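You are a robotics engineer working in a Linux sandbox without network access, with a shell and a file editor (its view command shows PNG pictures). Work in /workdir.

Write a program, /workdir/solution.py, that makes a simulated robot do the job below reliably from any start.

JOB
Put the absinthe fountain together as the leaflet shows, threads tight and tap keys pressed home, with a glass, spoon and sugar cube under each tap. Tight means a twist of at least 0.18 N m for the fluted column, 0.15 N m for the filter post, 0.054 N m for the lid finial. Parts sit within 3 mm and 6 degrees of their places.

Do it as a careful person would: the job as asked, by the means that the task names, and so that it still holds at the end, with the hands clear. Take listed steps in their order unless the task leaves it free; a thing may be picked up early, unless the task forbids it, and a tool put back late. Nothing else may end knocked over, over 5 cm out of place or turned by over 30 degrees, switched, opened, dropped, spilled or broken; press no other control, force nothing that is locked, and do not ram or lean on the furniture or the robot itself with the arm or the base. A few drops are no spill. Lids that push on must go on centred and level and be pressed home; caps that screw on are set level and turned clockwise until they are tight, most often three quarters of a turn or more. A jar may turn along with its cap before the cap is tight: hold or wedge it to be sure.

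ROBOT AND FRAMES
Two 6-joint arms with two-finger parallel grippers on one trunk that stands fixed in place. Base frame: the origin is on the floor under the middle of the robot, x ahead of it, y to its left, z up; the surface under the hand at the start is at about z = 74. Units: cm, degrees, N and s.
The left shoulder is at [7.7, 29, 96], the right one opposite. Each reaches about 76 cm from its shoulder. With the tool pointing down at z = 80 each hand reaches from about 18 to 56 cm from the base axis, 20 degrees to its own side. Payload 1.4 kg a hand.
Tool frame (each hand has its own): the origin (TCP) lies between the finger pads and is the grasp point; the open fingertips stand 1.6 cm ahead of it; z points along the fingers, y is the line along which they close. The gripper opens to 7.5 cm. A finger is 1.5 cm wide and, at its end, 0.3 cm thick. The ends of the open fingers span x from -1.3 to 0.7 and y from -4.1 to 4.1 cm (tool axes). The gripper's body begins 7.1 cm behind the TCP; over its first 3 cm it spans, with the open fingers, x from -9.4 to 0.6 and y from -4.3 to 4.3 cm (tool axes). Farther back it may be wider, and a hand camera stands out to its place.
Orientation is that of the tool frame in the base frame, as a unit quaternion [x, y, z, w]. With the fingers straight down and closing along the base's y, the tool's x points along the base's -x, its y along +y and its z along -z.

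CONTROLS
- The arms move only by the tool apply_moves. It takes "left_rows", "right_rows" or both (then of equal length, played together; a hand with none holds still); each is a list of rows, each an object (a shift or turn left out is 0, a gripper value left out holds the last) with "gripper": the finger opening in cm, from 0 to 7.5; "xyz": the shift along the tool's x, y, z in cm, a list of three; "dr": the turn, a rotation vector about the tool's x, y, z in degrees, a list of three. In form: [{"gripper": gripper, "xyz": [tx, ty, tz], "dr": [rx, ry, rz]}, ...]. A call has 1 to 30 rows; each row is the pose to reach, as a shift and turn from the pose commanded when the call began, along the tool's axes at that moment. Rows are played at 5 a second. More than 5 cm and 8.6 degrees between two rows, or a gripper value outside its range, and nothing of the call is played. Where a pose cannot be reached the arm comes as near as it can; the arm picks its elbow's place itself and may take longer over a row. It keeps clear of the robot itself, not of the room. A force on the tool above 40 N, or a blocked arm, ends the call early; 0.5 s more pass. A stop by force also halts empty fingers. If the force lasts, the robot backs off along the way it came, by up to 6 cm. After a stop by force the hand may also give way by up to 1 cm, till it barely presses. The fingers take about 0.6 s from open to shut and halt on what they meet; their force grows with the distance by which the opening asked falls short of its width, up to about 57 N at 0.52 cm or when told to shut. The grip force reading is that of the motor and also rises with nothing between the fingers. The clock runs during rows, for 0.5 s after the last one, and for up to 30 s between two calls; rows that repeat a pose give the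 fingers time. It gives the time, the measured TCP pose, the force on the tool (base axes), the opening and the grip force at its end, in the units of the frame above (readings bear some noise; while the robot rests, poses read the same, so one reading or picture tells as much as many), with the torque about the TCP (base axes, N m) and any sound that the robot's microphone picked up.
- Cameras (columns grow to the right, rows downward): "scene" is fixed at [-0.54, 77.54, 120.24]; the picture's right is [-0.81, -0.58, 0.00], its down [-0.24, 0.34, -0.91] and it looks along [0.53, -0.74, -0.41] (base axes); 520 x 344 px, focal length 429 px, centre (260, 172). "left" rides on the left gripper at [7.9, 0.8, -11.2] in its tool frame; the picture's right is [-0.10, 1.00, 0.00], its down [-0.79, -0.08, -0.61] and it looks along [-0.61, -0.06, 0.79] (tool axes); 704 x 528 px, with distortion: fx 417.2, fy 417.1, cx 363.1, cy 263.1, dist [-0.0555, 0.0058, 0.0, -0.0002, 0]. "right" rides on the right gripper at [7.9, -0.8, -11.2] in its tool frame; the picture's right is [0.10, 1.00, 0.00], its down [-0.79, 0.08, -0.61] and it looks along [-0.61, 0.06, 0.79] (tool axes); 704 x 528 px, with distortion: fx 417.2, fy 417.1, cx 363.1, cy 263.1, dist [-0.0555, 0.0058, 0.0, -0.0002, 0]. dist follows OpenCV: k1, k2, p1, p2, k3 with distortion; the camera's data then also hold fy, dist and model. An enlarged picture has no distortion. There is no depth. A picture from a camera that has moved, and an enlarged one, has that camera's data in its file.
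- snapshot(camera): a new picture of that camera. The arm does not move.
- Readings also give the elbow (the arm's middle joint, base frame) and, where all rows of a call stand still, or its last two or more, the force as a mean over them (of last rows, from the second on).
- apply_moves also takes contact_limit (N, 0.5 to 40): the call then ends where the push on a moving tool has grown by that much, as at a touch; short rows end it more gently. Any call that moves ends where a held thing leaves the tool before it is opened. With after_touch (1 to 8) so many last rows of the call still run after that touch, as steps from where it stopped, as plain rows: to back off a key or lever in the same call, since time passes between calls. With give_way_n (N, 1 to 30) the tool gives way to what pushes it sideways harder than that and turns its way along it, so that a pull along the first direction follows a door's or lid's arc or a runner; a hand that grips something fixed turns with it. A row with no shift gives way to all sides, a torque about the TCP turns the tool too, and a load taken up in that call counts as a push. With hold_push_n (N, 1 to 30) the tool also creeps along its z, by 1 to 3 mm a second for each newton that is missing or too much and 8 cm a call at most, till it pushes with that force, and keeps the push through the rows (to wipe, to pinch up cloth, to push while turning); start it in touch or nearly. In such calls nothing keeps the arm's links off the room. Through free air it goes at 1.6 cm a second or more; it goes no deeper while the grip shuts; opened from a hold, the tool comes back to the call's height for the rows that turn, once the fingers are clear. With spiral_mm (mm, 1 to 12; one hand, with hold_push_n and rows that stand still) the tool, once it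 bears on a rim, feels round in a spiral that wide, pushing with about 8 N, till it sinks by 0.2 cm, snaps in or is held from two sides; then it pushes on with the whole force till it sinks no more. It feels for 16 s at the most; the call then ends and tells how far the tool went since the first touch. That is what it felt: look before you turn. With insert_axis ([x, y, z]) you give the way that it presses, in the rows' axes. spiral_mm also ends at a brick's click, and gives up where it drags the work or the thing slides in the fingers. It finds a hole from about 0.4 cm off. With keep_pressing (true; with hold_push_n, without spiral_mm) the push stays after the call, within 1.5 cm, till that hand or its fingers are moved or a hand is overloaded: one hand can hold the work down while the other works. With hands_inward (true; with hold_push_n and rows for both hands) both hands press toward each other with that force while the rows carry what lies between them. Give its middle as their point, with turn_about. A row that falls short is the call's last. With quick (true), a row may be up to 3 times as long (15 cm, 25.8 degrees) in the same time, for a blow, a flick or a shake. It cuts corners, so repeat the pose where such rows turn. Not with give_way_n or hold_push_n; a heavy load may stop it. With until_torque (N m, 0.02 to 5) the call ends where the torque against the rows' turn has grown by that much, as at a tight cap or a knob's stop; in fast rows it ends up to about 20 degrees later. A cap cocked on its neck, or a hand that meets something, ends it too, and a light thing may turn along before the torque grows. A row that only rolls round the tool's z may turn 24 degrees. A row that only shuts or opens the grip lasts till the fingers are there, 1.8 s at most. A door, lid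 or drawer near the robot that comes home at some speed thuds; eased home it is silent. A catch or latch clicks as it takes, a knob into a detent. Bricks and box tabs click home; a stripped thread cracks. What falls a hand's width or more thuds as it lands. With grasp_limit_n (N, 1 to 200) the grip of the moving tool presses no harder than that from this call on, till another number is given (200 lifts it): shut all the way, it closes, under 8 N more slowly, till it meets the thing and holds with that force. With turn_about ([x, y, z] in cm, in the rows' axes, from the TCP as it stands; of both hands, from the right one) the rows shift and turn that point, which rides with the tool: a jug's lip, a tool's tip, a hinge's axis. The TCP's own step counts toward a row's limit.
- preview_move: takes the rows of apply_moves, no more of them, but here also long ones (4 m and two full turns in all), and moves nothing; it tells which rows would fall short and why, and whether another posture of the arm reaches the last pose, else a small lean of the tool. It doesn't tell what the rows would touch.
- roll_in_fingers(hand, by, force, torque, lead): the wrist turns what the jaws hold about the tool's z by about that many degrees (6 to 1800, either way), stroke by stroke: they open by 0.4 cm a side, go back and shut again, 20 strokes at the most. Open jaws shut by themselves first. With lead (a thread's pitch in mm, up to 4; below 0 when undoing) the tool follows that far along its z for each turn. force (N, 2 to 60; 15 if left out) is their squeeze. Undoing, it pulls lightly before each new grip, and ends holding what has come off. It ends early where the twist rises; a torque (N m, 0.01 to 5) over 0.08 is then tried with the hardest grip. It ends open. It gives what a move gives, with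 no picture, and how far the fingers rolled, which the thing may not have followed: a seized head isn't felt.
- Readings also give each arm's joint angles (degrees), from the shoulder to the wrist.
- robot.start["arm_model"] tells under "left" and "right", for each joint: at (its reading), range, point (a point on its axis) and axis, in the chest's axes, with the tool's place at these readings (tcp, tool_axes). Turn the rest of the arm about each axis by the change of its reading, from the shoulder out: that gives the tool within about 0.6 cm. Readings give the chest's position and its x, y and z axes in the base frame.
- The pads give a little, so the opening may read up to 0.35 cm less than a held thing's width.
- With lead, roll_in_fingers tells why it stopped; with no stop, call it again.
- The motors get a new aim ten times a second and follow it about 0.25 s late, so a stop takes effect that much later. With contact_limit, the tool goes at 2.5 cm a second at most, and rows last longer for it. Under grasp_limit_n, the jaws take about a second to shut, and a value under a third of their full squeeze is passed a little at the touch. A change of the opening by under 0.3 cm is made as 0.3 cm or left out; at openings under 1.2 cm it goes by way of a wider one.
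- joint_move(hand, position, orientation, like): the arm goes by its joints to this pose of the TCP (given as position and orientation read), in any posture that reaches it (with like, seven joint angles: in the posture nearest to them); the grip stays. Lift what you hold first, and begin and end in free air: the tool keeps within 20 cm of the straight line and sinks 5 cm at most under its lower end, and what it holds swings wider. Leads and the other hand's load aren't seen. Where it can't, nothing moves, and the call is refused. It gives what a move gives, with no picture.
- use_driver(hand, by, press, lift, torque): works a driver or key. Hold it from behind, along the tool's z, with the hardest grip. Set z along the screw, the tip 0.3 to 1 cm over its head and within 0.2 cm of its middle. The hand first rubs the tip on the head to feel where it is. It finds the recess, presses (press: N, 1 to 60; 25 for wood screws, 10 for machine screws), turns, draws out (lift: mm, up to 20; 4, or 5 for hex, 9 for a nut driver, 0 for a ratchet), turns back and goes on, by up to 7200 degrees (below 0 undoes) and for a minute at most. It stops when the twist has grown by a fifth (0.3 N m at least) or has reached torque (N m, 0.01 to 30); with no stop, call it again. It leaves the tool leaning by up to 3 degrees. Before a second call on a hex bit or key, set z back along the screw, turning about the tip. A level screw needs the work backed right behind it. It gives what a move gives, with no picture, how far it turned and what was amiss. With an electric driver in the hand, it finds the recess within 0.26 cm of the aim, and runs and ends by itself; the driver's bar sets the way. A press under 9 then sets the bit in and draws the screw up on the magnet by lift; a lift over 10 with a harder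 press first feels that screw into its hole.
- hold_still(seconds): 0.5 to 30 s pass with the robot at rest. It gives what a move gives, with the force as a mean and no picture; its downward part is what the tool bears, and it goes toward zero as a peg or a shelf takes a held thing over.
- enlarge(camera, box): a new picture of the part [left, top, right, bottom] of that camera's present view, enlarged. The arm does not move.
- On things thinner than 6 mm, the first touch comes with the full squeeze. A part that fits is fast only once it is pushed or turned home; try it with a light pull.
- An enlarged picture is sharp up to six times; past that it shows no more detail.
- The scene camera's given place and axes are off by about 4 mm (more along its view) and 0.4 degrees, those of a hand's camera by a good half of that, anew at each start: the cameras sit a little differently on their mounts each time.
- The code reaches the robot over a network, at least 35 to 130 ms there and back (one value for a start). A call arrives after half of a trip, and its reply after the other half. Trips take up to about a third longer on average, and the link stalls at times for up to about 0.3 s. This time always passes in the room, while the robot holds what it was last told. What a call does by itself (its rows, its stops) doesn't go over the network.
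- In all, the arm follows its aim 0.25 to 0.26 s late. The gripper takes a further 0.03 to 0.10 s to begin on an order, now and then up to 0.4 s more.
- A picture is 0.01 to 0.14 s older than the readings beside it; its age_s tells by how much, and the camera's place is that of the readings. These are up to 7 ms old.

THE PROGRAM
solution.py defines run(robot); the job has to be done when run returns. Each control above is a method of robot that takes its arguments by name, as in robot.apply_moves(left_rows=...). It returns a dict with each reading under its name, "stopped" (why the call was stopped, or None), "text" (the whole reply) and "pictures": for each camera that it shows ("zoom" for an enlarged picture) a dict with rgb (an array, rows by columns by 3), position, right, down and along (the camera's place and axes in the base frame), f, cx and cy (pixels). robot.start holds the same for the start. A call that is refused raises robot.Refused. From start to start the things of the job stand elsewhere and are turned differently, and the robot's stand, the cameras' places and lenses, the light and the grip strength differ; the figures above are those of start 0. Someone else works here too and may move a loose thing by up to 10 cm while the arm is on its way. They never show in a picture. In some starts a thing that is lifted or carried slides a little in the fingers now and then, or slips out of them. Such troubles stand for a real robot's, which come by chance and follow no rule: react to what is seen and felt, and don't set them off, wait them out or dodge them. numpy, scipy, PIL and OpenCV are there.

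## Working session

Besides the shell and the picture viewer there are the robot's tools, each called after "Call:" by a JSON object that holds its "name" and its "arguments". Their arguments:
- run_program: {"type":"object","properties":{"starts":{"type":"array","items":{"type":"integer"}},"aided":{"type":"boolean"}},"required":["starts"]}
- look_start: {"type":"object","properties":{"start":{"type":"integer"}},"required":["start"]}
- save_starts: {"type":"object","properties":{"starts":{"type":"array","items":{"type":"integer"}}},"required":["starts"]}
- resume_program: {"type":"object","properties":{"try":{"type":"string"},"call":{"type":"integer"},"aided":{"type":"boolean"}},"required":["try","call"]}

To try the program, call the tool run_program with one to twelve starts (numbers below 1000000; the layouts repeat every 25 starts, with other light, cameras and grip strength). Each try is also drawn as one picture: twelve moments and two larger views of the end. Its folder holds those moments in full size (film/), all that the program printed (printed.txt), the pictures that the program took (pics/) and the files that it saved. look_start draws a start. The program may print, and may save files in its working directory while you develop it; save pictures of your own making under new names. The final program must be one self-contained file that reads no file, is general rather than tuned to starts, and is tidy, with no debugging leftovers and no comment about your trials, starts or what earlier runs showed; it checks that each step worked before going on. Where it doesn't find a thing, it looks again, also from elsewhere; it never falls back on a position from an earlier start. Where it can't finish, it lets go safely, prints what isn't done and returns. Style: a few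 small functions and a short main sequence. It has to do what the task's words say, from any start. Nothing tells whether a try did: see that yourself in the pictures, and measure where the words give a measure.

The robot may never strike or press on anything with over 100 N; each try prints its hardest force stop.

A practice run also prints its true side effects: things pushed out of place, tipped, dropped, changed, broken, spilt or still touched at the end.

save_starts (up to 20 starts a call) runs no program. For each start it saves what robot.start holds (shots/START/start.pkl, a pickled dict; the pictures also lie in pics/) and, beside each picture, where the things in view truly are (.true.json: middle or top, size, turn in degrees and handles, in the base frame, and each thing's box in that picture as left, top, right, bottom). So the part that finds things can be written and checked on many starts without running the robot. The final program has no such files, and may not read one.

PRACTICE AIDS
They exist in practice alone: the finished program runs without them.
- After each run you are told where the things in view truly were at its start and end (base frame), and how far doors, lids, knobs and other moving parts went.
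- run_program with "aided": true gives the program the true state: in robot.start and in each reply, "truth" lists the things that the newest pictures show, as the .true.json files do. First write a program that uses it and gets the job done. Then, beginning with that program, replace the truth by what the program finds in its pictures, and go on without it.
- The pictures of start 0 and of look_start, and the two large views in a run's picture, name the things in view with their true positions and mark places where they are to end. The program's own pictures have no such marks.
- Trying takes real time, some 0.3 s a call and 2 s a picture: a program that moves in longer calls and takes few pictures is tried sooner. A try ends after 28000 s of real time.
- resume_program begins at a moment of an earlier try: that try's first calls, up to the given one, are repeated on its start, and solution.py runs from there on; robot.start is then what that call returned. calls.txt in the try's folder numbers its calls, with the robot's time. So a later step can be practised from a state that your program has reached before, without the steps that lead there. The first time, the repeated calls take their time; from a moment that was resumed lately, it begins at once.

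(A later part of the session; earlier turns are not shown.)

```bash
cd /workdir; cat src/r_job.py src/m_hands.py
```

```text
# ---------------------------------------------------------------- the job

# The leaflet's steps: the part, what it goes on, its height on that, and how far above that the two first meet.
LEAFLET = [("foot", "plinth", 1.6, 3.4), ("column", "plinth", 3.8, 1.2), ("knop", "column", 10.8, 6.8),
           ("crosspiece", "column", 12.4, 5.2), ("gasket", "column", 15.4, 2.2), ("bowl", "column", 15.9, 1.7),
           ("post", "column", 16.3, 1.3), ("lid", "bowl", 8.4, 0.6), ("finial", "lid", 3.4, 1.0),
           ("key", "crosspiece", 1.8, 1.2), ("saucer", "plinth", 1.1, 0.5), ("glass", "saucer", 0.3, 1.1),
           ("spoon", "glass", 10.5, 0.0), ("sugar", "spoon", 0.2, 0.0)]
SETTING = ("saucer", "glass", "spoon", "sugar")
# Spoons lie across the plinth. The crosspiece is first set ahead, since tightening the parts above may drag it round.
YAWS = {"spoon": 90, "crosspiece": 3}
# After these parts, the crosspiece is brought to that yaw.
SQUARED = {"bowl": 3, "key": 0}


def find_things(world):
    """Finds all the things, and makes sure of the parts that were not clear."""
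    world.wake()
    with world.aloft():
        take_stock(world, world.survey())
        tell_apart(world, [thing for thing in world.things if thing.kind in ("finial", "key")])
        for thing in world.things[1:]:
            if thing.kind in HOLDS and thing.doubtful and not is_there(world, thing):
                find_again(world, thing)


def assign_places(world):
    """Gives each part its place, and lists the parts in the leaflet's order; of a pair, the left or the farther one first."""
    def all_of(kind):
        return sorted((t for t in world.things if t.kind == kind), key=lambda t: -t.position[0 if kind == "spoon" else 1])

    for kind, base, height, entry in LEAFLET:
        parts, bases = all_of(kind), all_of(base)
        offsets = (TAP, -TAP) if len(parts) > len(bases) else (0, 0)
        for part, base, offset in zip(parts, bases * 2, offsets):
            part.home, part.place = part.pose, Place(base, pose((offset, 0, height), (0, 0, YAWS.get(kind, 0))), entry)
            world.loose.append(part)
    world.parts = list(world.loose)


def in_place(part, share):
    """Whether a part is at its place, within a share of the 3 mm and 6 degrees allowed.

    What a pin guides gets more room; the crosspiece's turn and a saucer's lean get less, as they shift other parts.
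    """
    T = inv(part.place.pose) @ part.pose
    yaw = wrap(heading(T[:3, 0]), PERIODS.get(part.kind, 0.1))
    turn = np.hypot(yaw * (2.5 if part.kind == "crosspiece" else 1), lean(T) * (2.5 if part.kind == "saucer" else 1))
    aside, above = norm(T[:2, 3]) / (1 if part.kind in SETTING else 2.5), T[2, 3] - 1.5 * CATCH.get(part.kind, 0)
    return part.parent is part.place.base and max(aside / 0.3, above / 0.4, turn / 6) < share


def centre(world, place):
    """Shifts a place halfway from its base's middle to the spot under the tap, so that small errors don't add up."""
    T = inv(world.plinth.pose) @ place.base.pose
    x, _, z = apply(T, place.seat[2, 3] * UP)
    place.seat[:2, 3] = np.clip(apply(inv(T), (np.copysign(TAP, x), 0, z))[:2] / 2, -0.12, 0.12)


def fetch(world, part):
    """One move toward having a part at a place from which it can be taken later."""
    move = next_move(world, part, False)
    carry(world, move)
    return move.thing is part


def mount(world, part):
    """One step toward having a part at its place and fastened. Gives whether it is so."""
    if not in_place(part, min(0.55 + 0.05 * part.steps, 0.9) if part.steps < 13 else 3):
        if part.kind in PERCHED:
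            centre(world, part.place)
        carry(world, next_move(world, part))
        return False
    if part.kind in THREADS:
        screw(world, part)
    if part.kind == "key":
        press_home(world, part)
    return True


def free_hands(world, onward=False):
    """Puts down what the hands hold (onward: where it was to go, if they can), and takes them clear."""
    for arm in world.arms:
        thing = arm.held
        if thing and not (onward and get_rid(world, arm, [arm.move.place]) or get_rid(world, arm, free_places(world, thing))):
            raise Failed(f"found no room for the {thing.kind}")
        if arm.hold:
            draw_back(arm, arm.hold.opening)


def note_drop(arm):
    """The held thing has left the fingers: it has slid down to its seat, or lies on the table."""
    thing, place, arm.held = arm.held, arm.held.place, None
    if norm(apply(inv(place.pose), thing.position)[:2]) < 2:
        thing.put(place.base, place.seat, LOOSE * (2, 2, 1, 0.5, 0.5, 6))
    else:
        thing.put(None, ground(thing.shape, thing.pose), LOOSE)


def let_go(arm):
    """Opens the empty fingers, and draws them back if there is room behind them."""
    behind = arm.solve(arm.hold.away(arm.tool.pose))
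    if behind is not None and Space(arm, touching=arm.world.parts).room(behind) > 0.3:
        return draw_back(arm, arm.hold.opening)
    arm.grip(arm.hold.opening)
    arm.hold = None


def recover(world, mishap):
    """Makes good a step that went wrong, and what goes wrong in doing so."""
    lost = []
    for _ in range(4):
        print("Trouble:", mishap)
        thing = getattr(mishap, "thing", None)
        lost += [thing] * (thing not in lost + [None, world.plinth])
        try:
            for arm in world.arms:
                if thing and arm.held is thing:
                    note_drop(arm)
                if arm.hold and not arm.held:
                    let_go(arm)
            pushed = not has_stayed(world, world.plinth)
            if pushed:
                find_again(world, world.plinth)
            free_hands(world, pushed)
            while lost:
                find_again(world, lost[0])
                del lost[0]
            return
        except Failed as another:
            mishap = another
    raise mishap


def attempt(world, step, part):
    """Takes one step for a part, and makes good what goes wrong. Gives what the step tells."""
    part.steps += 1
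    if part.steps > 16:
        raise Failed(f"gave up on the {part.kind}")
    try:
        return step(world, part)
    except Failed as mishap:
        part.mishaps += 1
        recover(world, mishap)


def clear_ways(world):
    """Moves the parts on the table that the parts before them would shut off."""
    for part in world.loose:
        for _ in range(4):
            if part.parent or not shut_off(world, part) or attempt(world, fetch, part):
                break


def straighten(world, yaw):
    """Makes sure that the crosspiece is turned that far from the plinth."""
    crosspiece = next(part for part in world.parts if part.kind == "crosspiece")
    crosspiece.place.seat, crosspiece.steps = moved(spin(yaw), crosspiece.place.seat[:3, 3]), 0
    if not any(attempt(world, square_up, crosspiece) for _ in range(4)):
        print("The crosspiece may be askew.")


def review(world):
    """Looks at the table setting from several sides, and finds again what isn't seen there."""
    for sugar in world.parts[-2:]:
        stack = [part for part in world.parts if part.kind in SETTING and part in lineage(sugar)]
        focus = np.concatenate([points_of(part) for part in stack])
        for part in stack:
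            unsettle(part)
        looks = [world.look([camera], stack, focus) for camera in world.circle_round(stack[1:], stack[1].centre, 2)]
        for part in stack:
            if looks and max(scores[part] for scores in looks) < SEEN:
                recover(world, Lost(part, f"the {part.kind} is not at its place"))


def shifted(world):
    """The parts of the table setting that had been set, but are off their places now."""
    return [part for part in world.parts if part.kind in SETTING and part not in world.loose
            and not in_place(part, min(0.7 + 0.04 * part.steps, 0.95) if part.steps < 13 else 3)]


def assemble(world):
    """Mounts the parts in order. Those of the table setting that have shifted or had to make way are set again."""
    clear_ways(world)
    while world.loose:
        part = world.loose[0]
        if attempt(world, mount, part):
            world.loose.remove(part)
            if part.kind in SQUARED:
                straighten(world, SQUARED[part.kind])
        if not world.loose:
            review(world)
        if shifted(world):
            world.loose = sorted(world.loose + shifted(world), key=world.parts.index)
            clear_ways(world)


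def run(robot):
    world = World(robot)
    try:
        find_things(world)
        assign_places(world)
        assemble(world)
        amiss = ", ".join(part.kind for part in world.parts if part.kind in SETTING and not in_place(part, 1))
        print(f"Not quite at its place: {amiss}" if amiss else "The fountain is ready.")
    except (Failed, robot.Refused) as reason:
        print(f"Stopped: {reason}. Not done:", ", ".join(part.kind for part in world.loose) or "all of it")
    for finish in (free_hands, World.stand_back):
        with contextlib.suppress(Failed, robot.Refused):
            finish(world)


# ---------------------------------------------------------------- picking and placing

# How far above their seats the threads and tapers catch.
CATCH = {"column": 0.5, "post": 0.6, "finial": 0.4, "key": 0.5}
# Parts that nothing guides to their places.
PERCHED = ("glass", "spoon", "sugar")
TAP = 10  # from the column


def unsettle(base):
    """Allows for the shift of a base that lies loose, after work on it."""
    if base.kind in ("crosspiece", "lid", "saucer", "glass", "spoon"):
        base.loosen([0.2, 0.2, 1.5, 0.08, 0.08, 0.02] if base.kind != "crosspiece" else [0.1, 0.1, 2.5, 0, 0, 0])


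def inspect(world, cameras, thing):
    """Measures a thing and what it stands on; gives how well it fitted."""
    return world.look(cameras, [t for t in (thing.parent, thing) if t in world.things], points_of(thing))[thing]


def confirm(world, arm, thing):
    """Measures a thing from both hands, and makes sure that it is there."""
    if inspect(world, [arm.camera, arm.other.camera], thing) < SEEN:
        raise Lost(thing, f"the {thing.kind} is not where it should be")


def reach_for(world, arm, thing, hold, grip):
    """Puts the open fingers round a thing. The tool follows what is seen of its place and heading."""
    planned, under = thing.pose @ grip, ground(thing.shape, thing.pose)

    def target():
        T = ground(thing.shape, thing.pose) @ inv(under) @ planned
        return over_table(moved(T, apply(thing.pose, grip[:3, 3])), hold.opening)

    arm.approach(hold.away(planned), hold.opening)
    if thing.parent is None:
        thing.loosen([0, 0, 2, 0.15, 0.15, 0])
    confirm(world, arm, thing)
    arm.hold = hold
    arm.settle(hold.away(target(), 2), near=0.2, tries=3)
    inspect(world, [arm.camera], thing)
    arm.settle(target(), near=0.12, tries=3)


def draw_back(arm, opening, pressing=True):
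    """Opens the fingers, and takes them away from what they are round."""
    hold, arm.hold, arm.held = arm.hold, None, None
    if pressing:
        arm.follow([arm.tool.angles])
    arm.grip(opening)
    arm.glide(hold.away(arm.tool.pose), 0.7)


def pick(world, move):
    """Takes a thing and lifts it."""
    thing, arm, hold, lift = move.thing, move.arm, move.hold, lift_of(move.thing)
    reach_for(world, arm, thing, hold, move.grip)
    if points_of(thing)[:, 2].max() < TABLE + 0.5 or hold.use == "grab":  # these take fingertips right on the table
        arm.slide(rise(-0.25) @ arm.tool.pose, 0.2)
    with contextlib.suppress(Lost):  # the thing may swing round as the fingers shut
        arm.grip(0, hold.squeeze)
    arm.grip(0, rows=1)
    if not hold.fits(arm.opening):
        raise Lost(thing, f"missed the {thing.kind}")
    thing.hand_over(arm.tool)
    thing.loosen([1.5, 1.5, 2, 0.08, 0.15, 0.08])
    arm.held, arm.move = thing, move
    arm.glide(rise(lift) @ arm.tool.pose, 0.5)
    if hold.use != "grab":
        inspect(world, [arm.camera], thing)


def offset(place, seat, thing):
    """How far a thing is from its seat, in the place's axes."""
    return apply(inv(place.pose), thing.position) - seat[:3, 3]


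def height_over(place, seat, thing):
    return offset(place, seat, thing)[2]


def stage(world, arm, place, seat):
    """Takes the held thing to where it has most room, a little above its place.

    What goes near a glass is checked for a slide in the fingers before the way gets narrow.
    """
    for whole in (False, True) if arm.held.kind in PERCHED else (True,):
        space = Space(arm, postures=())
        poses = [place.pose @ rise(place.entry + height) @ seat @ inv(arm.held.local) for height in (0.5, 1, 1.5, 2)]
        arm.approach(max(poses, key=lambda T: space.room(arm.solve(T)) if arm.slack(arm.postures(T)) > 3 else -9), None, whole)
        if not whole:
            inspect(world, [arm.camera, arm.other.camera], arm.held)


def align(world, arm, place, seat, height, near):
    """Brings the held thing to that height over its seat."""
    thing, base, cameras = arm.held, place.base, [arm.camera, arm.other.camera, world.scene]
    subjects = lineage(base)[1 if thing.kind == "sugar" else 0::-1] + [thing]
    radius = 3.3 if thing.kind in PERCHED else np.clip(thing.shape.cloud[:, 1].max(), 1.6, 5)
    for _ in range(5):
        top = height_over(place, seat, thing) + 1.8
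        focus = apply(place.pose, np.r_[circle(radius, top, n=12), circle(radius, place.entry - 1.5, n=12)])
        scores = world.look(cameras, subjects, focus)
        if scores[base] < 0.5 and world.scene in cameras:
            if not has_stayed(world, world.plinth):
                raise Lost(world.plinth, "the fountain has been moved")
            if scores[base] < SEEN and base.kind in SETTING:
                confirm(world, arm, base)
        if scores[thing] < SEEN + 0.05 * (not thing.shape.clear):
            thing.loosen([6, 6, 6, 0.4, 0.1, 0.4])
            continue
        above, cameras = place.pose @ rise(height) @ seat, cameras[:2]
        miss = apply(inv(above), thing.position)
        if norm(miss[:2]) < near and abs(miss[2]) < 0.2 and norm(turn_of(inv(above) @ thing.pose)) < 1.2:
            return
        arm.settle(above @ inv(thing.local), thing.local[:3, 3], near * 0.7)


def lower(arm, place, seat, height, push=0, step=0.25):
    """Lowers the held thing to that height over its seat; gives the height that it got to."""
    arm.slide(place.pose @ rise(height) @ seat @ inv(arm.held.local), step, push)
    *aside, height = offset(place, seat, arm.held)
    if norm(aside) > 1.2:
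        arm.slide(rise(place.entry + 1 - height) @ arm.tool.pose, 0.4)
        raise Lost(place.base, f"the {arm.held.kind} has been drawn aside")
    return height


def feel_round(arm, place, seat, radius):
    """Slides the held thing in a spiral over what it rests on, pressing lightly."""
    t = np.linspace(0, 1, 29)[1:]
    height, turns = height_over(place, seat, arm.held) - 0.3, 6 * np.pi * t ** 0.8
    path = [arm.solve(place.pose @ pose((r * np.cos(a), r * np.sin(a), height)) @ seat @ inv(arm.held.local))
            for r, a in zip(radius * np.minimum(0.3 + t, 5 - 5 * t), turns)]
    arm.follow([q for q in path if q is not None])


def thread_on(arm, place, seat):
    """Lowers the held thing onto its pin or into its recess, feeling for the way if need be. Gives whether it is down."""
    stop = CATCH.get(arm.held.kind, 0)
    first, inside = max(place.entry - 0.7, stop - 0.15), max(place.entry - 0.35, stop + 0.2)
    down = stop + 0.2, stop + 0.2, stop + 0.2 if stop else np.clip(0.42 * place.entry, 0.2, 0.8)
    for radius in (0.3, 0.55, None):
        if lower(arm, place, seat, first) < inside:
            if any(lower(arm, place, seat, stop, push, 0.4) < height for push, height in zip((0.7, 2, 4), down)):
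                return True
        if radius:
            feel_round(arm, place, seat, radius)
    return False


def perch(arm, place, seat):
    """Brings the held thing down to a hair above its seat, anew from above while it ends up aside. Gives whether it is there."""
    aim = hair = 0.06 * UP
    for near in (0.07, 0.07, 0.08, 0.09, 0.1, 0.12):
        arm.slide(place.pose @ pose(aim) @ seat @ inv(arm.held.local), 0.15)
        miss = offset(place, seat, arm.held) - hair
        if norm(miss[:2]) < near and miss[2] < 0.13:
            return True
        aim = np.clip(aim - 0.5 * miss, -0.2, 0.2)
        arm.slide(rise(0.4) @ arm.tool.pose, 0.2)
    return False


def insert(world, arm, place, seat):
    """Threads the held thing onto its place, or sets it on it; seat is its pose in the place's axes."""
    thing, entry = arm.held, place.entry
    stage(world, arm, place, seat)
    thing.loosen([2, 2, 2, 0.15, 0.1, 0.15])
    unsettle(place.base)
    for _ in range(4):
        align(world, arm, place, seat, entry + (0.5 if entry == 0 else 0.35), 0.1 if thing.kind in PERCHED else 0.07)
        if (perch if thing.kind in PERCHED else thread_on)(arm, place, seat):
            return
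        arm.glide(place.pose @ rise(entry + 0.4) @ seat @ inv(thing.local), 0.4)
        thing.loosen([1, 1, 1, 0.08, 0.06, 0.08])
    raise Failed(f"the {thing.kind} does not go in")


def set_down(arm, T):
    """Sets the held thing down on the table, at that pose."""
    goal = T @ inv(arm.held.local)
    arm.approach(rise(2) @ goal)
    arm.settle(rise(2) @ goal, near=0.15, tries=2)
    arm.slide(rise(-0.15) @ goal, 0.2)


def deliver(world, arm, place, seat):
    """Puts the held thing at a place, lets go of it and sees where it has come to rest."""
    thing, hold, base = arm.held, arm.hold, place.base
    if base is None:
        set_down(arm, place.pose @ seat)
        thing.put(None, place.seat, spread_of(thing.kind, place.seat) * (1, 1, 1, 0.5, 0.5, 1))
    else:
        insert(world, arm, place, seat)
        thing.put(base, place.seat @ rise(CATCH.get(thing.kind, 0)), [1.2, 1.2, 3, 0.15, 0.15, 0.15])
        unsettle(base)
    draw_back(arm, min(WIDE, arm.opening + 0.9), base is None or thing.kind not in PERCHED[1:])
    if hold.use == "grab":
        raise Lost(thing, f"the {thing.kind} may have rolled")
    confirm(world, arm, thing)


def attend(world, move):
    """Has the other hand watch the place that a move leads to."""
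    thing, place = move.thing, move.place
    start, goal = thing.pose @ move.grip, place.pose @ move.pose @ move.grip
    tools = [rise(place.entry) @ goal, rise(place.entry + 2) @ goal, goal, start, rise(lift_of(thing)) @ start]
    watch(world, move.arm, [thing, place.base], apply(place.pose, place.entry * UP), tools + [move.hold.away(T) for T in tools])


def carry(world, move):
    """Makes one planned move."""
    attend(world, move)
    pick(world, move)
    deliver(world, move.arm, move.place, move.pose)


def get_rid(world, arm, places):
    """Puts the held thing at the best of some places that its grip allows. Gives whether there was one."""
    thing, hold = arm.held, arm.hold
    spaces = spaces_for(world, [thing] + [place.base for place in places])
    spaces[arm].load = spaces[arm].load[:0]
    options = [(value, place, X @ hold.pose @ inv(arm.move.grip)) for place in places
               for value, X in ways(spaces, thing, place.pose, [(arm, hold)], place.entry + 0.5, True).values()]
    if options:
        _, place, X = max(options, key=lambda option: option[0])
        arm.move = arm.move._replace(place=place, pose=X)
        attend(world, arm.move)
        deliver(world, arm, place, X)
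    return bool(options)


# ---------------------------------------------------------------- screwing and pressing

# Each thread's pitch, the twist at which to stop, the squeeze that bears it, and the push on the part.
# The push on the finial keeps the lid from turning with it.
THREADS = {"column": (0.125, 0.3, 52, 1), "post": (0.125, 0.18, 36, 1), "finial": (0.1, 0.08, 35, 12)}


def plan_strokes(world, thing):
    """The arm, the hold and the widest free arc of headings (clockwise) for turning a part on its thread."""
    spaces, turns, plans = spaces_for(world, [thing, thing.place.base]), np.arange(360, -360, -6), []
    spins = np.array([spin(turn) for turn in turns[:60]])
    for arm, hold in itertools.product(world.arms, [h for h in HOLDS[thing.kind] if h.use == "fit" and h.width > 2]):
        poses = thing.place.pose @ spins @ hold.pose
        q = arm.postures(np.array([poses, rise(1.2) @ poses, hold.away(rise(1) @ poses)]))
        free = [slack > 4 and spaces[arm].room(posture, [hold.width + 0.8]) > 0.3
                for posture, slack in zip(q[0], arm.slack(q[:2]).min(0))]
        for ok, run in itertools.groupby(range(120), lambda i: free[i % 60]):
            run = list(run)
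            cut = max(0, len(run) - 23) // 2
            arc = turns[run[cut:len(run) - cut]]
            if ok and len(arc) > 3 and arm.slack(q[2, run[len(run) // 2] % 60]) > 2:
                plans.append((np.log(len(arc)) + 0.02 * cut - hold.cost / 2 + whim(thing), arm, hold, arc))
    if not plans:
        raise Failed(f"can't reach the {thing.kind} to turn it")
    return max(plans, key=lambda plan: plan[0])[1:]


def arc_path(arm, thing, arc):
    path = [arm.solve(thing.pose @ spin(turn) @ arm.hold.pose) for turn in arc]
    if any(q is None for q in path):
        raise Failed(f"can't reach the {thing.kind} to turn it")
    return path


def stroke(arm, thing, arc, step, pitch, torque, squeeze, push):
    """Turns a part through an arc, or till it resists, and comes back with open fingers. Gives whether it resisted."""
    path, end, resists = arc_path(arm, thing, arc), len(arc) - 1, False
    ahead = arc_path(arm, thing, np.arange(arc[-1], arc[0], step)[::-1])
    arm.follow(path[:1], push, 0, True, grasp_limit_n=squeeze)
    if not arm.hold.fits(arm.opening):
        raise Failed(f"missed the {thing.kind}")
    try:
        arm.follow(ahead + path[-1:] * 2, [push] * len(ahead) + [0, 0], until_torque=torque)
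    except Resisted:
        end, resists = np.argmin(np.linalg.norm(path - arm.tool.angles, axis=1)), True
    arm.follow(path[end::-1] + path[:1], 0, arm.hold.width + 0.8, True)
    arm.trim(path[0])
    gap = height_over(thing.place, np.eye(4), thing)
    thing.local = rise(-np.clip(gap, 0, pitch * (arc[0] - arc[end]) / 360)) @ thing.local
    return resists


def screw(world, thing):
    """Turns a part till it has gone all the way down and twice resists with more than the twist that makes it tight.

    The upper parts go slowly at the end, so that they don't take the crosspiece round with them.
    """
    (pitch, torque, squeeze, push), place = THREADS[thing.kind], thing.place
    arm, hold, arc = plan_strokes(world, thing)
    tools = [thing.pose @ spin(turn) @ hold.pose for turn in np.roll(np.linspace(arc[0], arc[-1], 5), 3)]
    watch(world, arm, [thing, place.base], thing.position, tools + [hold.away(T) for T in tools])
    reach_for(world, arm, thing, hold, spin(arc[len(arc) // 2]) @ hold.pose)
    arm.follow(arc_path(arm, thing, arc[len(arc) // 2::-1]), 0, hold.width + 0.8, True)
    gap, stops = height_over(place, np.eye(4), thing), 0
    for _ in range(int(2.5 * CATCH[thing.kind] / pitch) + 5):
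        sweep, step = (arc[:12], 3) if thing.kind != "column" and gap < 0.22 else (arc, 6)
        count = 1 + (299 if gap > 0.05 else 120) // (sweep[0] - sweep[-1])
        resists = any(stroke(arm, thing, sweep, step, pitch, torque, squeeze, push) for _ in range(count))
        thing.put(place.base, rise(height_over(place, np.eye(4), thing)) @ place.seat, [0.3, 0.3, 0, 0.03, 0.03, 0.1])
        unsettle(place.base)
        inspect(world, [arm.other.camera, arm.camera], thing)
        before, gap = gap, height_over(place, np.eye(4), thing)
        stops = (stops + resists) * (gap < 0.25)
        if stops > 1 or resists and stops and stroke(arm, thing, arc[:5], step, pitch, torque, squeeze, push):
            arm.follow(arc_path(arm, thing, arc[:len(arc) // 2 + 1]))
            return draw_back(arm, arm.opening)
        if before - gap < 0.4 * pitch:
            squeeze, push = min(1.15 * squeeze, 60), min(1.15 * push, 16)
    raise Failed(f"the {thing.kind} does not come tight")


def reach_round(world, thing, choices):
    """Puts a hand round a mounted part in the best of some holds, while the other one watches. Gives the arm."""
    spaces = spaces_for(world, [t for t in world.things if thing in (t, t.parent)] + [thing.parent])
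    options = ways(spaces, thing, thing.pose, itertools.product(world.arms, choices), 0)
    if not options:
        raise Failed(f"can't reach the {thing.kind}")
    (arm, hold), (_, X) = max(options.items(), key=lambda option: option[1][0])
    tool = thing.pose @ X @ hold.pose
    watch(world, arm, [thing, thing.parent], tool[:3, 3], [tool, hold.away(tool)])
    reach_for(world, arm, thing, hold, X @ hold.pose)
    return arm


TAP_HOLDS = holds((TAP, 0, 2.5), (0, 36, 66), 0.5, 1.7, 12, yaws=range(150, 211, 15))


def skew(world, crosspiece, spread):
    """How far the crosspiece is seen to be turned from its place."""
    crosspiece.loosen([0, 0, spread, 0, 0, 0])
    inspect(world, world.cameras, crosspiece)
    return wrap(heading((inv(crosspiece.place.pose) @ crosspiece.pose)[:3, 0]), 180)


def square_up(world, crosspiece):
    """Turns the crosspiece by one of its taps, if work on other parts has left it askew. Gives whether it was straight."""
    turn = skew(world, crosspiece, 4)
    if abs(turn) < 1.2:
        return True
    arm = reach_round(world, crosspiece, TAP_HOLDS)
    arm.grip(0, arm.hold.squeeze)
    axis, lead, most = crosspiece.pose, 0, abs(turn) + 9
    start = inv(axis) @ arm.tool.pose
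    for _ in range(6):
        turn, before = skew(world, crosspiece, 1.5), heading(apply(inv(axis), arm.tool.pose[:3, 3]))
        if abs(turn) < 0.7:
            break
        lead = np.clip(lead - turn, -most, most)
        arm.slide(axis @ spin(lead) @ start, 0.25)
        crosspiece.local = crosspiece.local @ spin(wrap(heading(apply(inv(axis), arm.tool.pose[:3, 3])) - before))
    draw_back(arm, arm.hold.opening)
    return False


# A key goes home when it is squeezed together with the spout under it.
PINCHES = [Hold(aimed(0.7 * UP, yaw, 0, roll), 0, 0.7, 4.7, 36, 2.4) for yaw in range(0, 180, 10) for roll in (90, -90)]


def press_home(world, key):
    """Presses a key into its tap, till it snaps in or the fingers tell that it is all the way down."""
    arm = reach_round(world, key, PINCHES)
    if not any("snap" in arm.grip(0, squeeze, rows=6)["text"] or 4.3 < arm.opening < 4.6 for squeeze in (arm.hold.squeeze, 60)):
        raise Failed("the key does not go home")
    draw_back(arm, arm.hold.opening)
    key.put(key.parent, key.place.seat, [0.3, 0.3, 3, 0.03, 0.03, 0.15])
    confirm(world, arm, key)
```

```bash
cd /workdir; cat src/g_world.py src/h_find.py
```

```text
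# ---------------------------------------------------------------- the robot's picture of the world

WEIGHTS = {"foot": 1.8, "column": 1.8, "knop": 0.2, "crosspiece": 1.7, "bowl": 2.0, "post": 0.7, "lid": 1.4, "finial": 0.5,
           "key": 0.3, "saucer": 0.65, "glass": 1.4, "spoon": 0.25}
# Tool poses (x, y, z, yaw, pitch, roll) from which the left hand's camera covers its half of the table.
SURVEY = [(44, 4, 100, 0, 70, 25), (28, -4, 100, -60, 80, -25), (20, 4, 100, 30, 90, 0), (36, 14, 106, -10, 58, -15),
          (44, 28, 100, 0, 60, 25), (48, 28, 104, -30, 70, -25), (44, 28, 100, 60, 80, -25), (36, 28, 100, 60, 88, -25),
          (20, 36, 100, -30, 80, 0), (32, 44, 100, -75, 88, -25)]
PARKED = (24, 42, 103, 20, 78, 0)
SEEN = 0.33  # the least score of a convincing fit
# How far a held part may slide, or swing round the fingertips; how far a loose one with clear edges may shift.
SLIDES = [([3, 4, 3, 0.45, 0.2, 0.45], None), ([2, 10, 2, 0.4, 0.15, 0.4], 0.8 * UP)]
SHIFTS = [([0.5, 0.5, 4, 0.25, 0.25, 0.1], None)]
SHIFTY = ("foot", "knop", "crosspiece", "gasket", "post", "finial", "key", "saucer", "spoon", "sugar")


def mirrored(side, x, y, z, yaw, pitch, roll):
    return aimed((x, side * y, z), side * yaw, pitch, side * roll)


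def lookouts(arm, point, slopes, distances):
    """Tool poses in reach from which the hand's camera looks at a point."""
    poses = []
    for yaw, slope, far in itertools.product(range(-120, 121, 15), slopes, distances):
        T = aimed((0, 0, 0), yaw, slope + 24)
        poses.append(moved(T, point - far * aimed(point, yaw, slope)[:3, 2] - (T @ arm.camera.local)[:3, 3]))
    return np.array(poses)[arm.slack(arm.postures(np.array(poses))) > 2]


def sight(camera, T, point, solids):
    """How well a camera at T would see the room round a point, past some solids; and in which direction it would look."""
    (column, row), spots = camera.lens.project(apply(inv(T), point)), point + circle(1.2, n=8)[:-1]
    hidden = np.any([shape.hides(apply(inv(X), spots), apply(inv(X), T[:3, 3])) for shape, X in solids], 0)
    ray = point - T[:3, 3]
    return (1 - hidden.mean()) * (30 / norm(ray)) ** 0.4 * (40 < column < 660 and 40 < row < 260), unit(ray)


class World:
    """The arms, the cameras and the things on the table."""

    def __init__(self, robot):
        self.robot, self.belief, self.things, self.loose, self.wary = robot, Filter(), [], [], False
        self.arms = [Arm(self, "left", 1), Arm(self, "right", -1)]
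        self.scene = Body(self.belief, "scene", camera_pose(robot.start["pictures"]["scene"]), [0.4] * 5 + [0.6])
        self.cameras = [self.scene] + [arm.camera for arm in self.arms]
        for camera in self.cameras:
            camera.lens = Picture(robot.start["pictures"][camera.kind], camera)

    def take(self, camera, box=None):
        """A new picture, enlarged if a box is given."""
        reply = self.robot.enlarge(camera=camera.kind, box=box) if box else self.robot.snapshot(camera=camera.kind)
        picture = Picture(next(iter(reply["pictures"].values())), camera)
        picture.postures = [arm.state for arm in self.arms]
        return picture

    def wake(self):
        """Lifts the hands from where they start, and shuts them."""
        for arm in self.arms:
            arm.follow(np.linspace(arm.tool.angles, arm.tool.angles - (0, 11, 0, 0, 0, 0), 4), opening=0)

    def park(self, arm):
        """Takes a hand to its own side; with a load it stays over the table."""
        goal = pose((12 * bool(arm.held), 0, 0)) @ mirrored(arm.side, *PARKED)
        if norm(untwist(inv(goal) @ arm.tool.pose)) > 4:
            with contextlib.suppress(Blocked):
                arm.travel(goal, None if arm.held else 0)

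    def free_arms(self):
        return [arm for arm in self.arms if arm.held is None]

    def stand_back(self):
        for arm in sorted(self.arms, key=lambda a: a.side * a.tool.pose[1, 3]):
            arm.soar()
            self.park(arm)

    @contextlib.contextmanager
    def aloft(self):
        """Keeps the hands above all things, while their places are in doubt."""
        was = self.wary
        if not was:
            self.stand_back()
        self.wary = True
        try:
            yield
        finally:
            self.wary = was

    def survey(self, jitter=0):
        """Pictures of the whole table from both hands."""
        pictures = []
        for arm in self.free_arms():
            self.park(arm.other)
            for view in SURVEY:
                with contextlib.suppress(Failed):
                    arm.travel(mirrored(arm.side, *(view + jitter * RNG.normal(0, (2, 2, 0.5, 6, 2, 6)))))
                    pictures.append(self.take(arm.camera))
        return pictures

    def circle_round(self, subjects, point, count):
        """Takes the hands to places from which they look at a point on some things from different sides. Yields each one's camera."""
        solids, views, chosen = [(t.shape, t.pose) for t in self.things if t not in subjects] + [(SLAB, np.eye(4))], [], []
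        for arm in self.free_arms():
            space = Space(arm, postures=())
            for T in lookouts(arm, point, (15, 28, 40, 52, 64), (32, 40, 48, 56)):
                if space.room(arm.solve(T)) > 2:
                    worth, ray = sight(arm.camera, T @ arm.camera.local, point, solids)
                    views.append([worth * (0.1 - ray[2]) ** 2 * RNG.uniform(0.8, 1), ray, arm, T])
        for _ in range(count if views else 0):
            worth, ray, arm, T = max(views, key=lambda view: view[0])
            chosen += [(arm, T)] * bool(worth)
            for view in views:
                view[0] *= min(1, 1.5 * norm(view[1] - ray))
        for arm, T in sorted(chosen, key=lambda view: (view[0].side, view[1][1, 3])):
            with contextlib.suppress(Failed):
                self.park(arm.other)
                arm.travel(T, 0)
                yield arm.camera

    def blockers(self, camera, thing=None):
        """What may hide something from a camera, in its axes."""
        back = inv(camera.pose)
        solids = [(t.shape, t.pose) for t in self.things if t is not thing]
        for arm in self.arms:
            solids += arm.bodywork()[:3 if arm.camera is camera else None]
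        return [(shape, back @ T) for shape, T in solids]

    def measure(self, picture, thing, least=SEEN, shape=None):
        """Fits a thing in a picture and, if that is convincing, corrects the estimates. Gives the fit."""
        T, H = self.belief.relative(thing, picture.camera)
        fit = Fit(picture, shape or thing.shape, T, H @ self.belief.cov @ H.T, self.blockers(picture.camera, thing))
        if fit.score > least:
            self.belief.update(H, fit.weight, fit.pull)
        return fit

    def weigh(self, pictures, thing):
        """Measures a thing in some pictures. Gives the share of its edges in view that they bear out, and its best score."""
        scores, counts = np.array([(fit.score, fit.count) for fit in (self.measure(picture, thing) for picture in pictures)]).T
        return scores @ counts / (counts.sum() + 20), scores.max()

    def track(self, pictures, thing):
        """Measures a thing in some pictures and, if it fits poorly, tries whether it has slid. Gives its best score."""
        before, (share, score) = self.belief.save(), self.weigh(pictures, thing)
        slips = SLIDES if isinstance(thing.parent, Joints) else SHIFTS if thing.kind in SHIFTY else []
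        best, bar = self.belief.save(), max(share + 0.1, 0.4)
        for slip, first in itertools.product(slips if 0 < share < 0.5 else [], range(len(pictures))):
            self.belief.restore(before)
            thing.loosen(*slip)
            result = self.weigh(pictures[first:] + pictures[:first], thing)
            if result[0] > bar:
                best, (bar, score) = self.belief.save(), result
        self.belief.restore(best)
        return score

    def shown(self, camera, points):
        """Where some points are in a camera's view; those outside it or hidden by an arm are left out."""
        seen = apply(inv(camera.pose), points)
        keep = camera.lens.inside(camera.lens.project(seen)) & (seen[:, 2] > 3)
        for shape, T in self.blockers(camera)[len(self.things):]:
            keep[keep] = ~shape.hides(apply(inv(T), seen[keep]), inv(T)[:3, 3])
        return camera.lens.project(seen[keep]), seen[keep, 2]

    def close_up(self, camera, focus, margin=0.8):
        """An enlarged picture of the room round some points, or None if the camera sees too few of them."""
        (pixels, depths), size = self.shown(camera, focus), camera.lens.size
        if len(pixels) > 0.2 * len(focus):
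            share = np.clip(((np.ptp(pixels, axis=0) + 2 * margin * camera.lens.f / depths.mean()) / size).max(), 0.14, 1)
            corner = np.clip((pixels.min(0) + pixels.max(0) - share * size) / 2, 0, size * (1 - share))
            return self.take(camera, [int(v) for v in np.r_[corner, corner + share * size]])

    def look(self, cameras, things, focus):
        """Measures things in enlarged pictures. Gives each thing's best score."""
        pictures = list(filter(None, (self.close_up(camera, focus) for camera in cameras)))
        return {thing: self.track(pictures, thing) if pictures else 0.0 for thing in things}

    def recall(self, pictures):
        """Yields earlier pictures one by one, while the arms' models stand as they stood for each."""
        for picture in pictures + [None]:
            for arm, (read, opening) in zip(self.arms, picture.postures if picture else [arm.state for arm in self.arms]):
                arm.tool.sense(read)
                arm.opening = opening
            if picture:
                yield picture

    def place(self, pictures):
        """Notes where some pictures were taken from, and which of them the arms leave free."""
        for picture in self.recall(pictures):
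            picture.pose, free = picture.camera.pose, np.ones(picture.size[::-1], np.uint8)
            for shape, T in self.blockers(picture.camera)[len(self.things):]:
                for corners in (apply(T, solid.hull.points) for solid in shape.solids):
                    if corners[:, 2].min() > 0.5:
                        cv2.fillConvexPoly(free, cv2.convexHull(picture.project(corners).astype(np.int32)), 0)
            picture.free = cv2.erode(free, np.ones((13, 13)), borderValue=0)


# ---------------------------------------------------------------- finding the things

CELL = 0.2
AREA = np.array([[12.0, -62.0], [90.0, 56.0]])


def table_grid(area, cell, z):
    """The middles of the cells that cover an area of the table, at a height over it."""
    x, y = np.meshgrid(*(np.arange(a, b, cell) for a, b in area.T), indexing="ij")
    return np.stack([x, y, np.full_like(x, TABLE + z)], -1)


def sample(picture, image, points):
    """An image's values where points of the room show in the picture, and whether they show there."""
    seen = apply(inv(picture.pose), points)
    at = picture.project(seen).astype(np.float32)
    shown = (seen[..., 2] > 3) & (cv2.remap(picture.free, at, None, cv2.INTER_NEAREST) > 0)
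    return cv2.remap(image, at, None, cv2.INTER_LINEAR), shown


def largest(mask):
    count, labels, stats, _ = cv2.connectedComponentsWithStats(mask.astype(np.uint8))
    return labels == (1 + np.argmax(stats[1:, cv2.CC_STAT_AREA]) if count > 1 else -1)


def balance(world, pictures, area):
    """Notes how the grey of the table looks to each hand's camera, from an area that is mostly bare."""
    world.place(pictures)
    for arm in world.arms:
        samples = [sample(p, p.rgb, table_grid(area, 1, 0)) for p in pictures if p.camera is arm.camera]
        arm.camera.grey = np.median(np.concatenate([rgb[shown] for rgb, shown in samples]), 0).astype(np.float32)


def marble(picture):
    """The largest green patch."""
    r, g, b = ((cv2.blur(picture.rgb, (3, 3)) + np.float32(4)) / (picture.camera.grey + 4)).transpose(2, 0, 1)
    green = ((g > 1.09 * r) & (g > 1.05 * b) & (g * g > 1.22 * r * b)).astype(np.uint8)
    patch = largest(cv2.morphologyEx(green, cv2.MORPH_OPEN, np.ones((5, 5))))
    out = np.zeros(green.shape, np.float32)
    if patch.sum() > 1500:
        cv2.fillConvexPoly(out, cv2.convexHull(np.argwhere(patch)[:, ::-1]), 1)
    return out


def find_plinth(world, pictures):
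    """Finds the plinth by its colour, and lets its outline give a first idea of the arms' errors."""
    cells, masks = table_grid(AREA, 1, 1.6), {p: marble(p) for p in pictures}
    green, shown = np.swapaxes([sample(p, masks[p], cells) for p in pictures], 0, 1)
    share = (green * shown).sum(0) / (shown.sum(0) + 2)
    patch = cells[largest(share > 0.45 * share.max())][:, :2]
    if len(patch) < 100:
        raise Failed("found no plinth")
    yaw = heading(np.linalg.eigh(np.cov(patch.T))[1][:, 1])
    plinth = Body(world.belief, "plinth", pose((*patch.mean(0), TABLE), (0, 0, yaw % 180)), [0, 0, 6, 3, 3, 0])
    outline = Shape(box((-15, 15), (-5.5, 5.5), (0, 1.6), 0.5, sharp=False), step=2)
    for picture in world.recall(sorted(pictures, key=lambda p: -masks[p].sum() * p.pose[2, 3] ** 2)):
        if masks[picture].any():
            picture.find_slopes(masks[picture], 2)
            world.measure(picture, plinth, shape=outline, least=0.25)
            picture.slopes = None
    return plinth


def edge_field(image):
    """How clear an edge is at each place, as a vector at twice its normal's angle."""
    gx, gy = (cv2.Sobel(image, cv2.CV_32F, *d) for d in ((0, 1), (1, 0)))
    xx, yy, xy = (np.einsum("ijk,ijk->ij", a, b) for a, b in ((gx, gx), (gy, gy), (gx, gy)))
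    return np.dstack([xx - yy, 2 * xy]) / (xx + yy + 0.25)[..., None]


def ramp(value, low, high):
    return np.clip((value - low) / (high - low), 0, 1)


def rest_pose(kind, tilt=0, height=0):
    """A thing tilted by that much, with its middle over the origin and its lowest point at that height."""
    T = pose(turn=(tilt, 0, 0))
    middle = apply(T, SHAPES[kind].middle) * bool(tilt)
    return pose((-middle[0], -middle[1], height - apply(T, SHAPES[kind].cloud)[:, 2].min())) @ T


class TopView:
    """What several pictures agree on, as seen from above at some height over the table."""

    LEVELS = np.array([0.2, 0.8, 1.4, 2.0, 3.0, 4.2, 9.0, 10.5, 12.4])

    def __init__(self, world, pictures, area):
        self.pictures, self.area, self.layers = pictures, area, {}
        world.place(pictures)
        self.cells = table_grid(area, CELL, 0)[..., :2]
        self.images = [np.float16(cv2.GaussianBlur(np.log((p.rgb + np.float32(25)) / (p.camera.grey + 25)), (0, 0), 0.8))
                       for p in pictures]
        r, g, b = self.gather(0.9, lambda image: image).transpose(2, 0, 1)
        self.colours = {"warm": ramp(g - b, 0.06, 0.22) * ramp(r - g, 0.5, 0.3) * ramp(r - g, -0.05, 0.04),
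                        "green": ramp(g - r, 0.1, 0.4), "red": ramp(r - g, 0.3, 0.6),
                        "white": ramp(np.minimum(r, b) - 0.5 * abs(r - b), 0.05, 0.3),
< truncated lines 293-298 >
...s.shape, np.float32)))
        weights = np.full(cells.shape[:2], 0.2, np.float32)
        for picture, image in zip(self.pictures, self.images):
            eye = picture.pose[:3, 3]
            part = tuple(slice(*np.clip((eye[k] + np.array([-52, 52]) - self.area[0, k]) / CELL, 0, None).astype(int))
                         for k in (0, 1))
            if min(cells[part].shape[:2]) > 2:
                values, shown = sample(picture, np.float32(image), cells[part])
                far = np.linalg.norm(cells[part] - eye, axis=-1)
                weight = np.float32(shown * np.minimum(1, 42 / far) ** 2 * ramp((eye[2] - TABLE - z) / far, 0.35, 0.65))
                total[part] += feature(values) * weight[..., None]
                weights[part] += weight
        return total / weights[..., None]

    def table(self):
        """The cells in the rectangle round the bare table top."""
        bare = largest(cv2.erode(self.colours["grey"], np.ones((5, 5))) > 0.3)
        return np.outer(*(cv2.dilate(np.uint8(bare.any(k)), np.ones((21, 1))) for k in (1, 0))) > 0

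    def near_edge(self, spot):
        """The x of the table's edge between the robot and a spot; the floor before it is much darker."""
        x, y = self.cells[:, 0, 0], self.cells[0, :, 1]
        shade = np.median(self.gather(0, lambda image: image)[:, abs(y - spot[1]) < 30, 1], 1)
        return max(x[(shade < -0.35) & (x < spot[0] - 7)], default=x[0])

    def edges(self, z):
        level = self.LEVELS[np.argmin(abs(self.LEVELS - z))]
        if level not in self.layers:
            self.layers[level] = cv2.split(cv2.GaussianBlur(self.gather(level, edge_field), (0, 0), 0.6))
        return self.layers[level]

    def match(self, shape, rest, colour, yaws):
        """For each cell: how well the shape fits there, and at which yaw. A rod doesn't fit on a line that runs on."""
        points, runs = shape.edges(apply(inv(rest), 500 * UP))
        points, runs = apply(rest, points), runs @ rest[:3, :3].T
        level = (abs(runs[:, 2]) < 0.5) & (abs(points[:, 2:] - self.LEVELS).min(1) < 0.45)
        some = RNG.permutation(np.flatnonzero(level))[:90]
        inner, outer = footprint(apply(rest, shape.cloud))
        span = np.ptp(apply(rest, shape.cloud), axis=0)
        best, turn = np.full(self.cells.shape[:2], -9, np.float32), np.zeros(self.cells.shape[:2])
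        for yaw in yaws:
            score = np.zeros_like(best)
            for point, run in zip(apply(spin(yaw), points[some]), runs[some]):
                angle = np.radians(2 * (heading(run) + yaw + 90))
                for field, share in zip(self.edges(point[2]), (np.cos(angle), np.sin(angle))):
                    add_shifted(score, field, point, share / len(some))
            for group, sign in ((inner, 0.5), (outer, -0.5)) if colour else ():
                for point in apply(spin(yaw), group):
                    add_shifted(score, self.colours[colour], point, sign / len(group))
            if span.max() > 17 and np.median(span) < 4:
                beyond = np.zeros((2, *score.shape), np.float32)
                for total, sign in zip(beyond, (0.6, -0.6)):
                    add_shifted(total, score, apply(spin(yaw), sign * span * (span > 17)), 1)
                score -= 0.6 * beyond.max(0) * (span[2] < 17)
            turn[score > best] = yaw
            best = np.maximum(best, score)
        return best, turn


def add_shifted(total, field, offset, share):
    """Adds to each cell a share of the field's value at that offset from it."""
    steps = [int(round(d / CELL)) for d in offset[:2]]
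    here, there = (tuple(slice(max(0, s * d), max(0, n + min(0, s * d))) for d, n in zip(steps, total.shape)) for s in (-1, 1))
    total[here] += np.float32(share) * field[there]


def footprint(cloud):
    """Some points of the table under a cloud's low part, and some just beside it."""
    cloud = cloud[cloud[:, 2] < 5, :2]
    spots = RNG.uniform(cloud.min(0) - 1.2, cloud.max(0) + 1.2, (1500, 2))
    gaps, spots = cKDTree(cloud).query(spots)[0], np.pad(spots, ((0, 0), (0, 1)))
    return spots[gaps < 0.2][:30], spots[(gaps > 0.55) & (gaps < 1.2)][:30]


# How each kind of thing looks from above: its colour, its yaws, and the tilts and heights at which it rests.
LOOKS = {
    "plinth": ("green", range(30, 151, 2), [(0, 0)]),
    "leaflet": ("white", range(-24, 25, 3), [(0, 0)]), "rack": ("warm", range(0, 360, 6), [(0, 0)]),
    "rest": (None, [], []), "stand": (None, [], []), "spoon": (None, range(0, 360, 5), [(0, 1.5), (0, 0)]),
    "crosspiece": (None, range(0, 180, 3), [(0, 0)]), "gasket": ("red", [0], [(0, 1.4), (0, 0)]),
    "knop": ("green", range(190, 360, 20), [(0, 0)]), "sugar": ("white", range(0, 90, 15), [(0, 0)]),
    "bowl": (None, range(0, 360, 10), [(0, 0)]), "glass": (None, [0], [(0, 0)]), "saucer": (None, [0], [(0, 0)]),
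    "lid": (None, [0], [(0, 0)]), "foot": (None, [0], [(0, 0)]), "post": ("warm", range(0, 360, 10), [(91, 0)]),
    "finial": ("warm", range(0, 360, 20), [(103, 0)]), "key": ("warm", range(0, 360, 15), [(104, 0)]),
    "column": (None, range(0, 360, 6), [(0, 1.8), (0, 0), (90, 0)]),
}
# The tilts and heights at which parts may also rest when they have fallen, or have been put down for a while.
FALLEN = {"crosspiece": [(90, 0), (180, 0), (270, 0)], "knop": [(90, 0)], "bowl": [(97, 0)], "post": [(0, 0)],
          "finial": [(0, 0)], "column": [(72, 0), (81, 0), (99, 0), (92, 1.1)]}
# The things, in the order in which they are sought. Those in one group look alike.
GROUPS = [["leaflet"], ["rack"], ["spoon"] * 2, ["rest"], ["gasket"], ["stand"], ["knop"], ["crosspiece"], ["post"], ["bowl"],
          ["saucer"] * 2, ["sugar"] * 2, ["glass"] * 2, ["finial", "key", "key"], ["foot"], ["lid"], ["column"]]
# Things that are also sought by another that they lie on or under.
HINTS = {"rest": ("spoon", [(0, 2.7, -1.5), (0, -2.7, -1.5)]), "stand": ("gasket", [(0, 0, -1.4)]),
         "column": ("rack", [(7.3, 0, 1.8), (-7.3, 0, 1.8)])}
LOOSE = np.array([0.5, 0.5, 8, 0.5, 0.5, 0.05])


def spread_of(kind, T):
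    """How uncertain a resting thing's pose is, when it has just been found."""
    return LOOSE + (lean(T) > 30) * np.array([7, 7, 0, 0.4, 0.4, 0.5] if SHAPES[kind].radius > 8 else [3, 3, 3, 0, 0, 0.08])


def lineage(thing):
    """A thing and all that it rides on."""
    return [thing] + lineage(thing.parent) if thing else []


def riders(world, thing):
    """A thing and all that rides on it."""
    return [t for t in world.things if thing in lineage(t)]


def points_of(thing):
    return apply(thing.pose, thing.shape.cloud[::len(thing.shape.cloud) // 150 + 1])


def best_views(pictures, shape, T, count):
    """The pictures that show most of a shape from nearest by."""
    points = apply(T, shape.cloud[::len(shape.cloud) // 40 + 1])
    worth = {p: sample(p, p.free, points[None])[1].mean() ** 2 / norm(p.pose[:3, 3] - points.mean(0)) for p in pictures}
    return [p for p in sorted(pictures, key=worth.get, reverse=True)[:count] if worth[p] > 0.4 * max(worth.values())]


def likeness(pictures, kind, T, others):
    """How well a kind of thing at about T, among other things, fits the pictures."""
    shape = SHAPES[kind]
    A = adjoint(pose(shape.middle) @ moved(inv(T), 0))
    cov, scores = A @ np.diag(np.square(spread_of(kind, T) * 0.7)) @ A.T, []
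    for p in best_views(pictures, shape, T, 3):
        blockers = [(t.shape, inv(p.pose) @ t.pose) for t in others]
        scores.append(Fit(p, shape, inv(p.pose) @ T, cov, blockers, rounds=2).score)
    return sum(scores) / (len(scores) + 0.2)


def candidates(view, kind, allowed, count, fallen):
    """The likeliest poses of a kind of thing, each with its score."""
    (colour, yaws, rests), out = LOOKS[kind], []
    for tilt, height in rests + FALLEN.get(kind, []) * bool(fallen):
        rest = rest_pose(kind, tilt, height)
        scores, turns = view.match(SHAPES[kind], rest, colour, [0] if SHAPES[kind].round and not tilt else yaws)
        scores[~allowed] = -9
        least = 0.55 * scores.max()
        for rank in range(count + (4 if fallen else 1)):
            cell = np.unravel_index(np.argmax(scores), scores.shape)
            if scores[cell] < least and rank >= count:
                break
            for yaw in range(0, 360, 30) if kind in ("key", "finial") else [0]:
                out.append((scores[cell], pose((*view.cells[cell], TABLE), (0, 0, turns[cell] + yaw)) @ rest))
            scores[np.linalg.norm(view.cells - view.cells[cell], axis=-1) < 2.5] = -9
            scores[covered(view, [apply(out[-1][1], SHAPES[kind].cloud)])] = -9
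    return out


def covered(view, clouds):
    """The cells that some clouds of points stand on."""
    taken = np.zeros(view.cells.shape[:2], np.uint8)
    for points in clouds:
        outline = cv2.convexHull(((points[:, 1::-1] - view.area[0, ::-1]) / CELL).astype(np.int32))
        cv2.fillConvexPoly(taken, outline, 1)
    return cv2.dilate(taken, np.ones((3, 3))) > 0


def seek(world, view, kinds, allowed, lost=None):
    """The likely places of some things, as (kind, pose, likeness): the best first, and no two at one spot."""
    others = [t for t in world.things if lost not in lineage(t) and t.kind != {"spoon": "rest", "gasket": "stand"}.get(kinds[0])]
    allowed = allowed & ~covered(view, [apply(t.pose, t.shape.cloud) for t in others])
    options = [(score, kind, T) for kind in set(kinds) for score, T in candidates(view, kind, allowed, len(kinds), lost)]
    clue, offsets = HINTS.get(kinds[0], (None, []))
    options += [(0.2, kinds[0], t.pose @ pose(p)) for t in world.things if t.kind == clue for p in offsets]
    rated = [(likeness(view.pictures, kind, T, others), score, kind, T) for score, kind, T in options]
    spots, wanted = [], list(kinds) * (3 if lost else 1)
    for fit, score, kind, T in sorted(rated, key=lambda x: -x[0] - 0.5 * x[1]):
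        middle = apply(T, SHAPES[kind].middle)
        if kind in wanted and all(norm(middle - spot) > 2 for spot in spots):
            wanted.remove(kind)
            spots.append(middle)
            yield kind, T, fit


def refine(world, pictures, things, count=5):
    """Measures things in the pictures that show them best."""
    views = {thing: best_views(pictures, thing.shape, thing.pose, count) for thing in things}
    for picture in world.recall(pictures):
        for thing in things:
            if picture in views[thing]:
                world.measure(picture, thing, 0.4)


def table_top(things):
    """The part of the table that the things stand on."""
    spots = np.concatenate([apply(t.pose, t.shape.cloud[::9]) * (1, 1, 0) for t in things])
    return Hull(np.r_[spots, spots + 200 * UP], 50)


def take_stock(world, pictures):
    """Finds all the things in the survey's pictures, and by them the errors of the arms and cameras."""
    balance(world, pictures, AREA + [[20, 25], [-20, -20]])
    plinth = world.plinth = find_plinth(world, pictures)
    world.things.append(plinth)
    refine(world, pictures, [plinth], len(pictures))
    balance(world, pictures, plinth.position[:2] + [[-20], [20]])
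    view = TopView(world, pictures, AREA)
    table, world.edge = view.table(), view.near_edge(plinth.position)
    for kinds in GROUPS:
        allowed = table & (view.cells[..., 0] > plinth.position[0]) if kinds == ["leaflet"] else table
        for kind, T, fit in list(seek(world, view, kinds, allowed)):
            thing = Body(world.belief, kind, T, np.zeros(6))
            thing.put(None, T, spread_of(kind, T))
            thing.doubtful = fit < 0.36
            world.things.append(thing)
    refine(world, pictures, world.things[1:])
    world.top = table_top(world.things)
    world.look([world.scene], [plinth], points_of(plinth))


def is_there(world, thing):
    """Whether a thing is seen to be where it is believed to be, in enlarged pictures from two new sides."""
    cameras = world.circle_round(riders(world, thing), thing.centre, 2)
    scores = [world.look([camera], [thing], points_of(thing))[thing] for camera in cameras]
    return max(scores, default=0) > SEEN + 0.07 * (not thing.shape.clear)


def has_stayed(world, thing):
    """Whether a large thing is seen not to have shifted any way, from where the cameras are."""
    pictures = filter(None, (world.close_up(camera, points_of(thing)) for camera in world.cameras))
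    fits = [world.measure(picture, thing, 0.45) for picture in pictures]
    return np.mean([fit.least for fit in fits if fit.score] or [0]) > 0.2


def view_round(world, thing, reach, count):
    """What enlarged pictures from several sides show of the table, up to some way round where a thing was last known."""
    spot = ground(thing.shape, thing.pose)[:3, 3]
    room = np.concatenate([spot + circle(r * reach, z, n=12) for r in (0.4, 0.8) for z in (0, thing.shape.middle[2] * 2)])
    pictures = [world.close_up(camera, room) for camera in world.circle_round(riders(world, thing), spot, count)]
    return TopView(world, list(filter(None, pictures)), spot[:2] + np.array([[-1], [1]]) * (reach + 2))


def tell_apart(world, things):
    """Makes sure from near by which of some look-alike things is the finial; the others are keys."""
    views, found = {thing: view_round(world, thing, 4, 3) for thing in things}, {}
    for thing, kind in itertools.product(things, ("finial", "key")):
        near = np.linalg.norm(views[thing].cells - thing.centre[:2], axis=-1) < 1.5
        found[thing, kind] = next(seek(world, views[thing], [kind], near, thing), (kind, thing.pose, 0))
    finial = max(things, key=lambda thing: found[thing, "finial"][2] - found[thing, "key"][2])
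    for thing in things:
        kind, T, fit = found[thing, "finial" if thing is finial else "key"]
        thing.kind, thing.shape, thing.doubtful = kind, SHAPES[kind], fit < 0.36
        thing.put(None, T, spread_of(kind, T))
        refine(world, views[thing].pictures, [thing])


def search(world, thing, near):
    """Seeks a thing round the place where it was last known, or else all over the table. Gives whether it is found."""
    view = view_round(world, thing, 11 + thing.shape.radius, 5) if near else TopView(world, world.survey(1), AREA)
    others = cKDTree([t.centre for t in world.things if t.kind in HOLDS and thing not in lineage(t)])
    for _, T, _ in seek(world, view, [thing.kind], near or view.table(), thing) if view.pictures else ():
        thing.put(None, T, spread_of(thing.kind, T))
        refine(world, view.pictures, [thing])
        if is_there(world, thing) and others.query(thing.centre)[0] > 1.2:
            return True
    return False


def find_again(world, thing):
    """Finds a thing that is not where it was believed to be."""
    with world.aloft():
        if not (thing.parent and is_there(world, thing) or any(search(world, thing, near) for near in (True, False, False))):
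            raise Failed(f"can't find the {thing.kind}")
```

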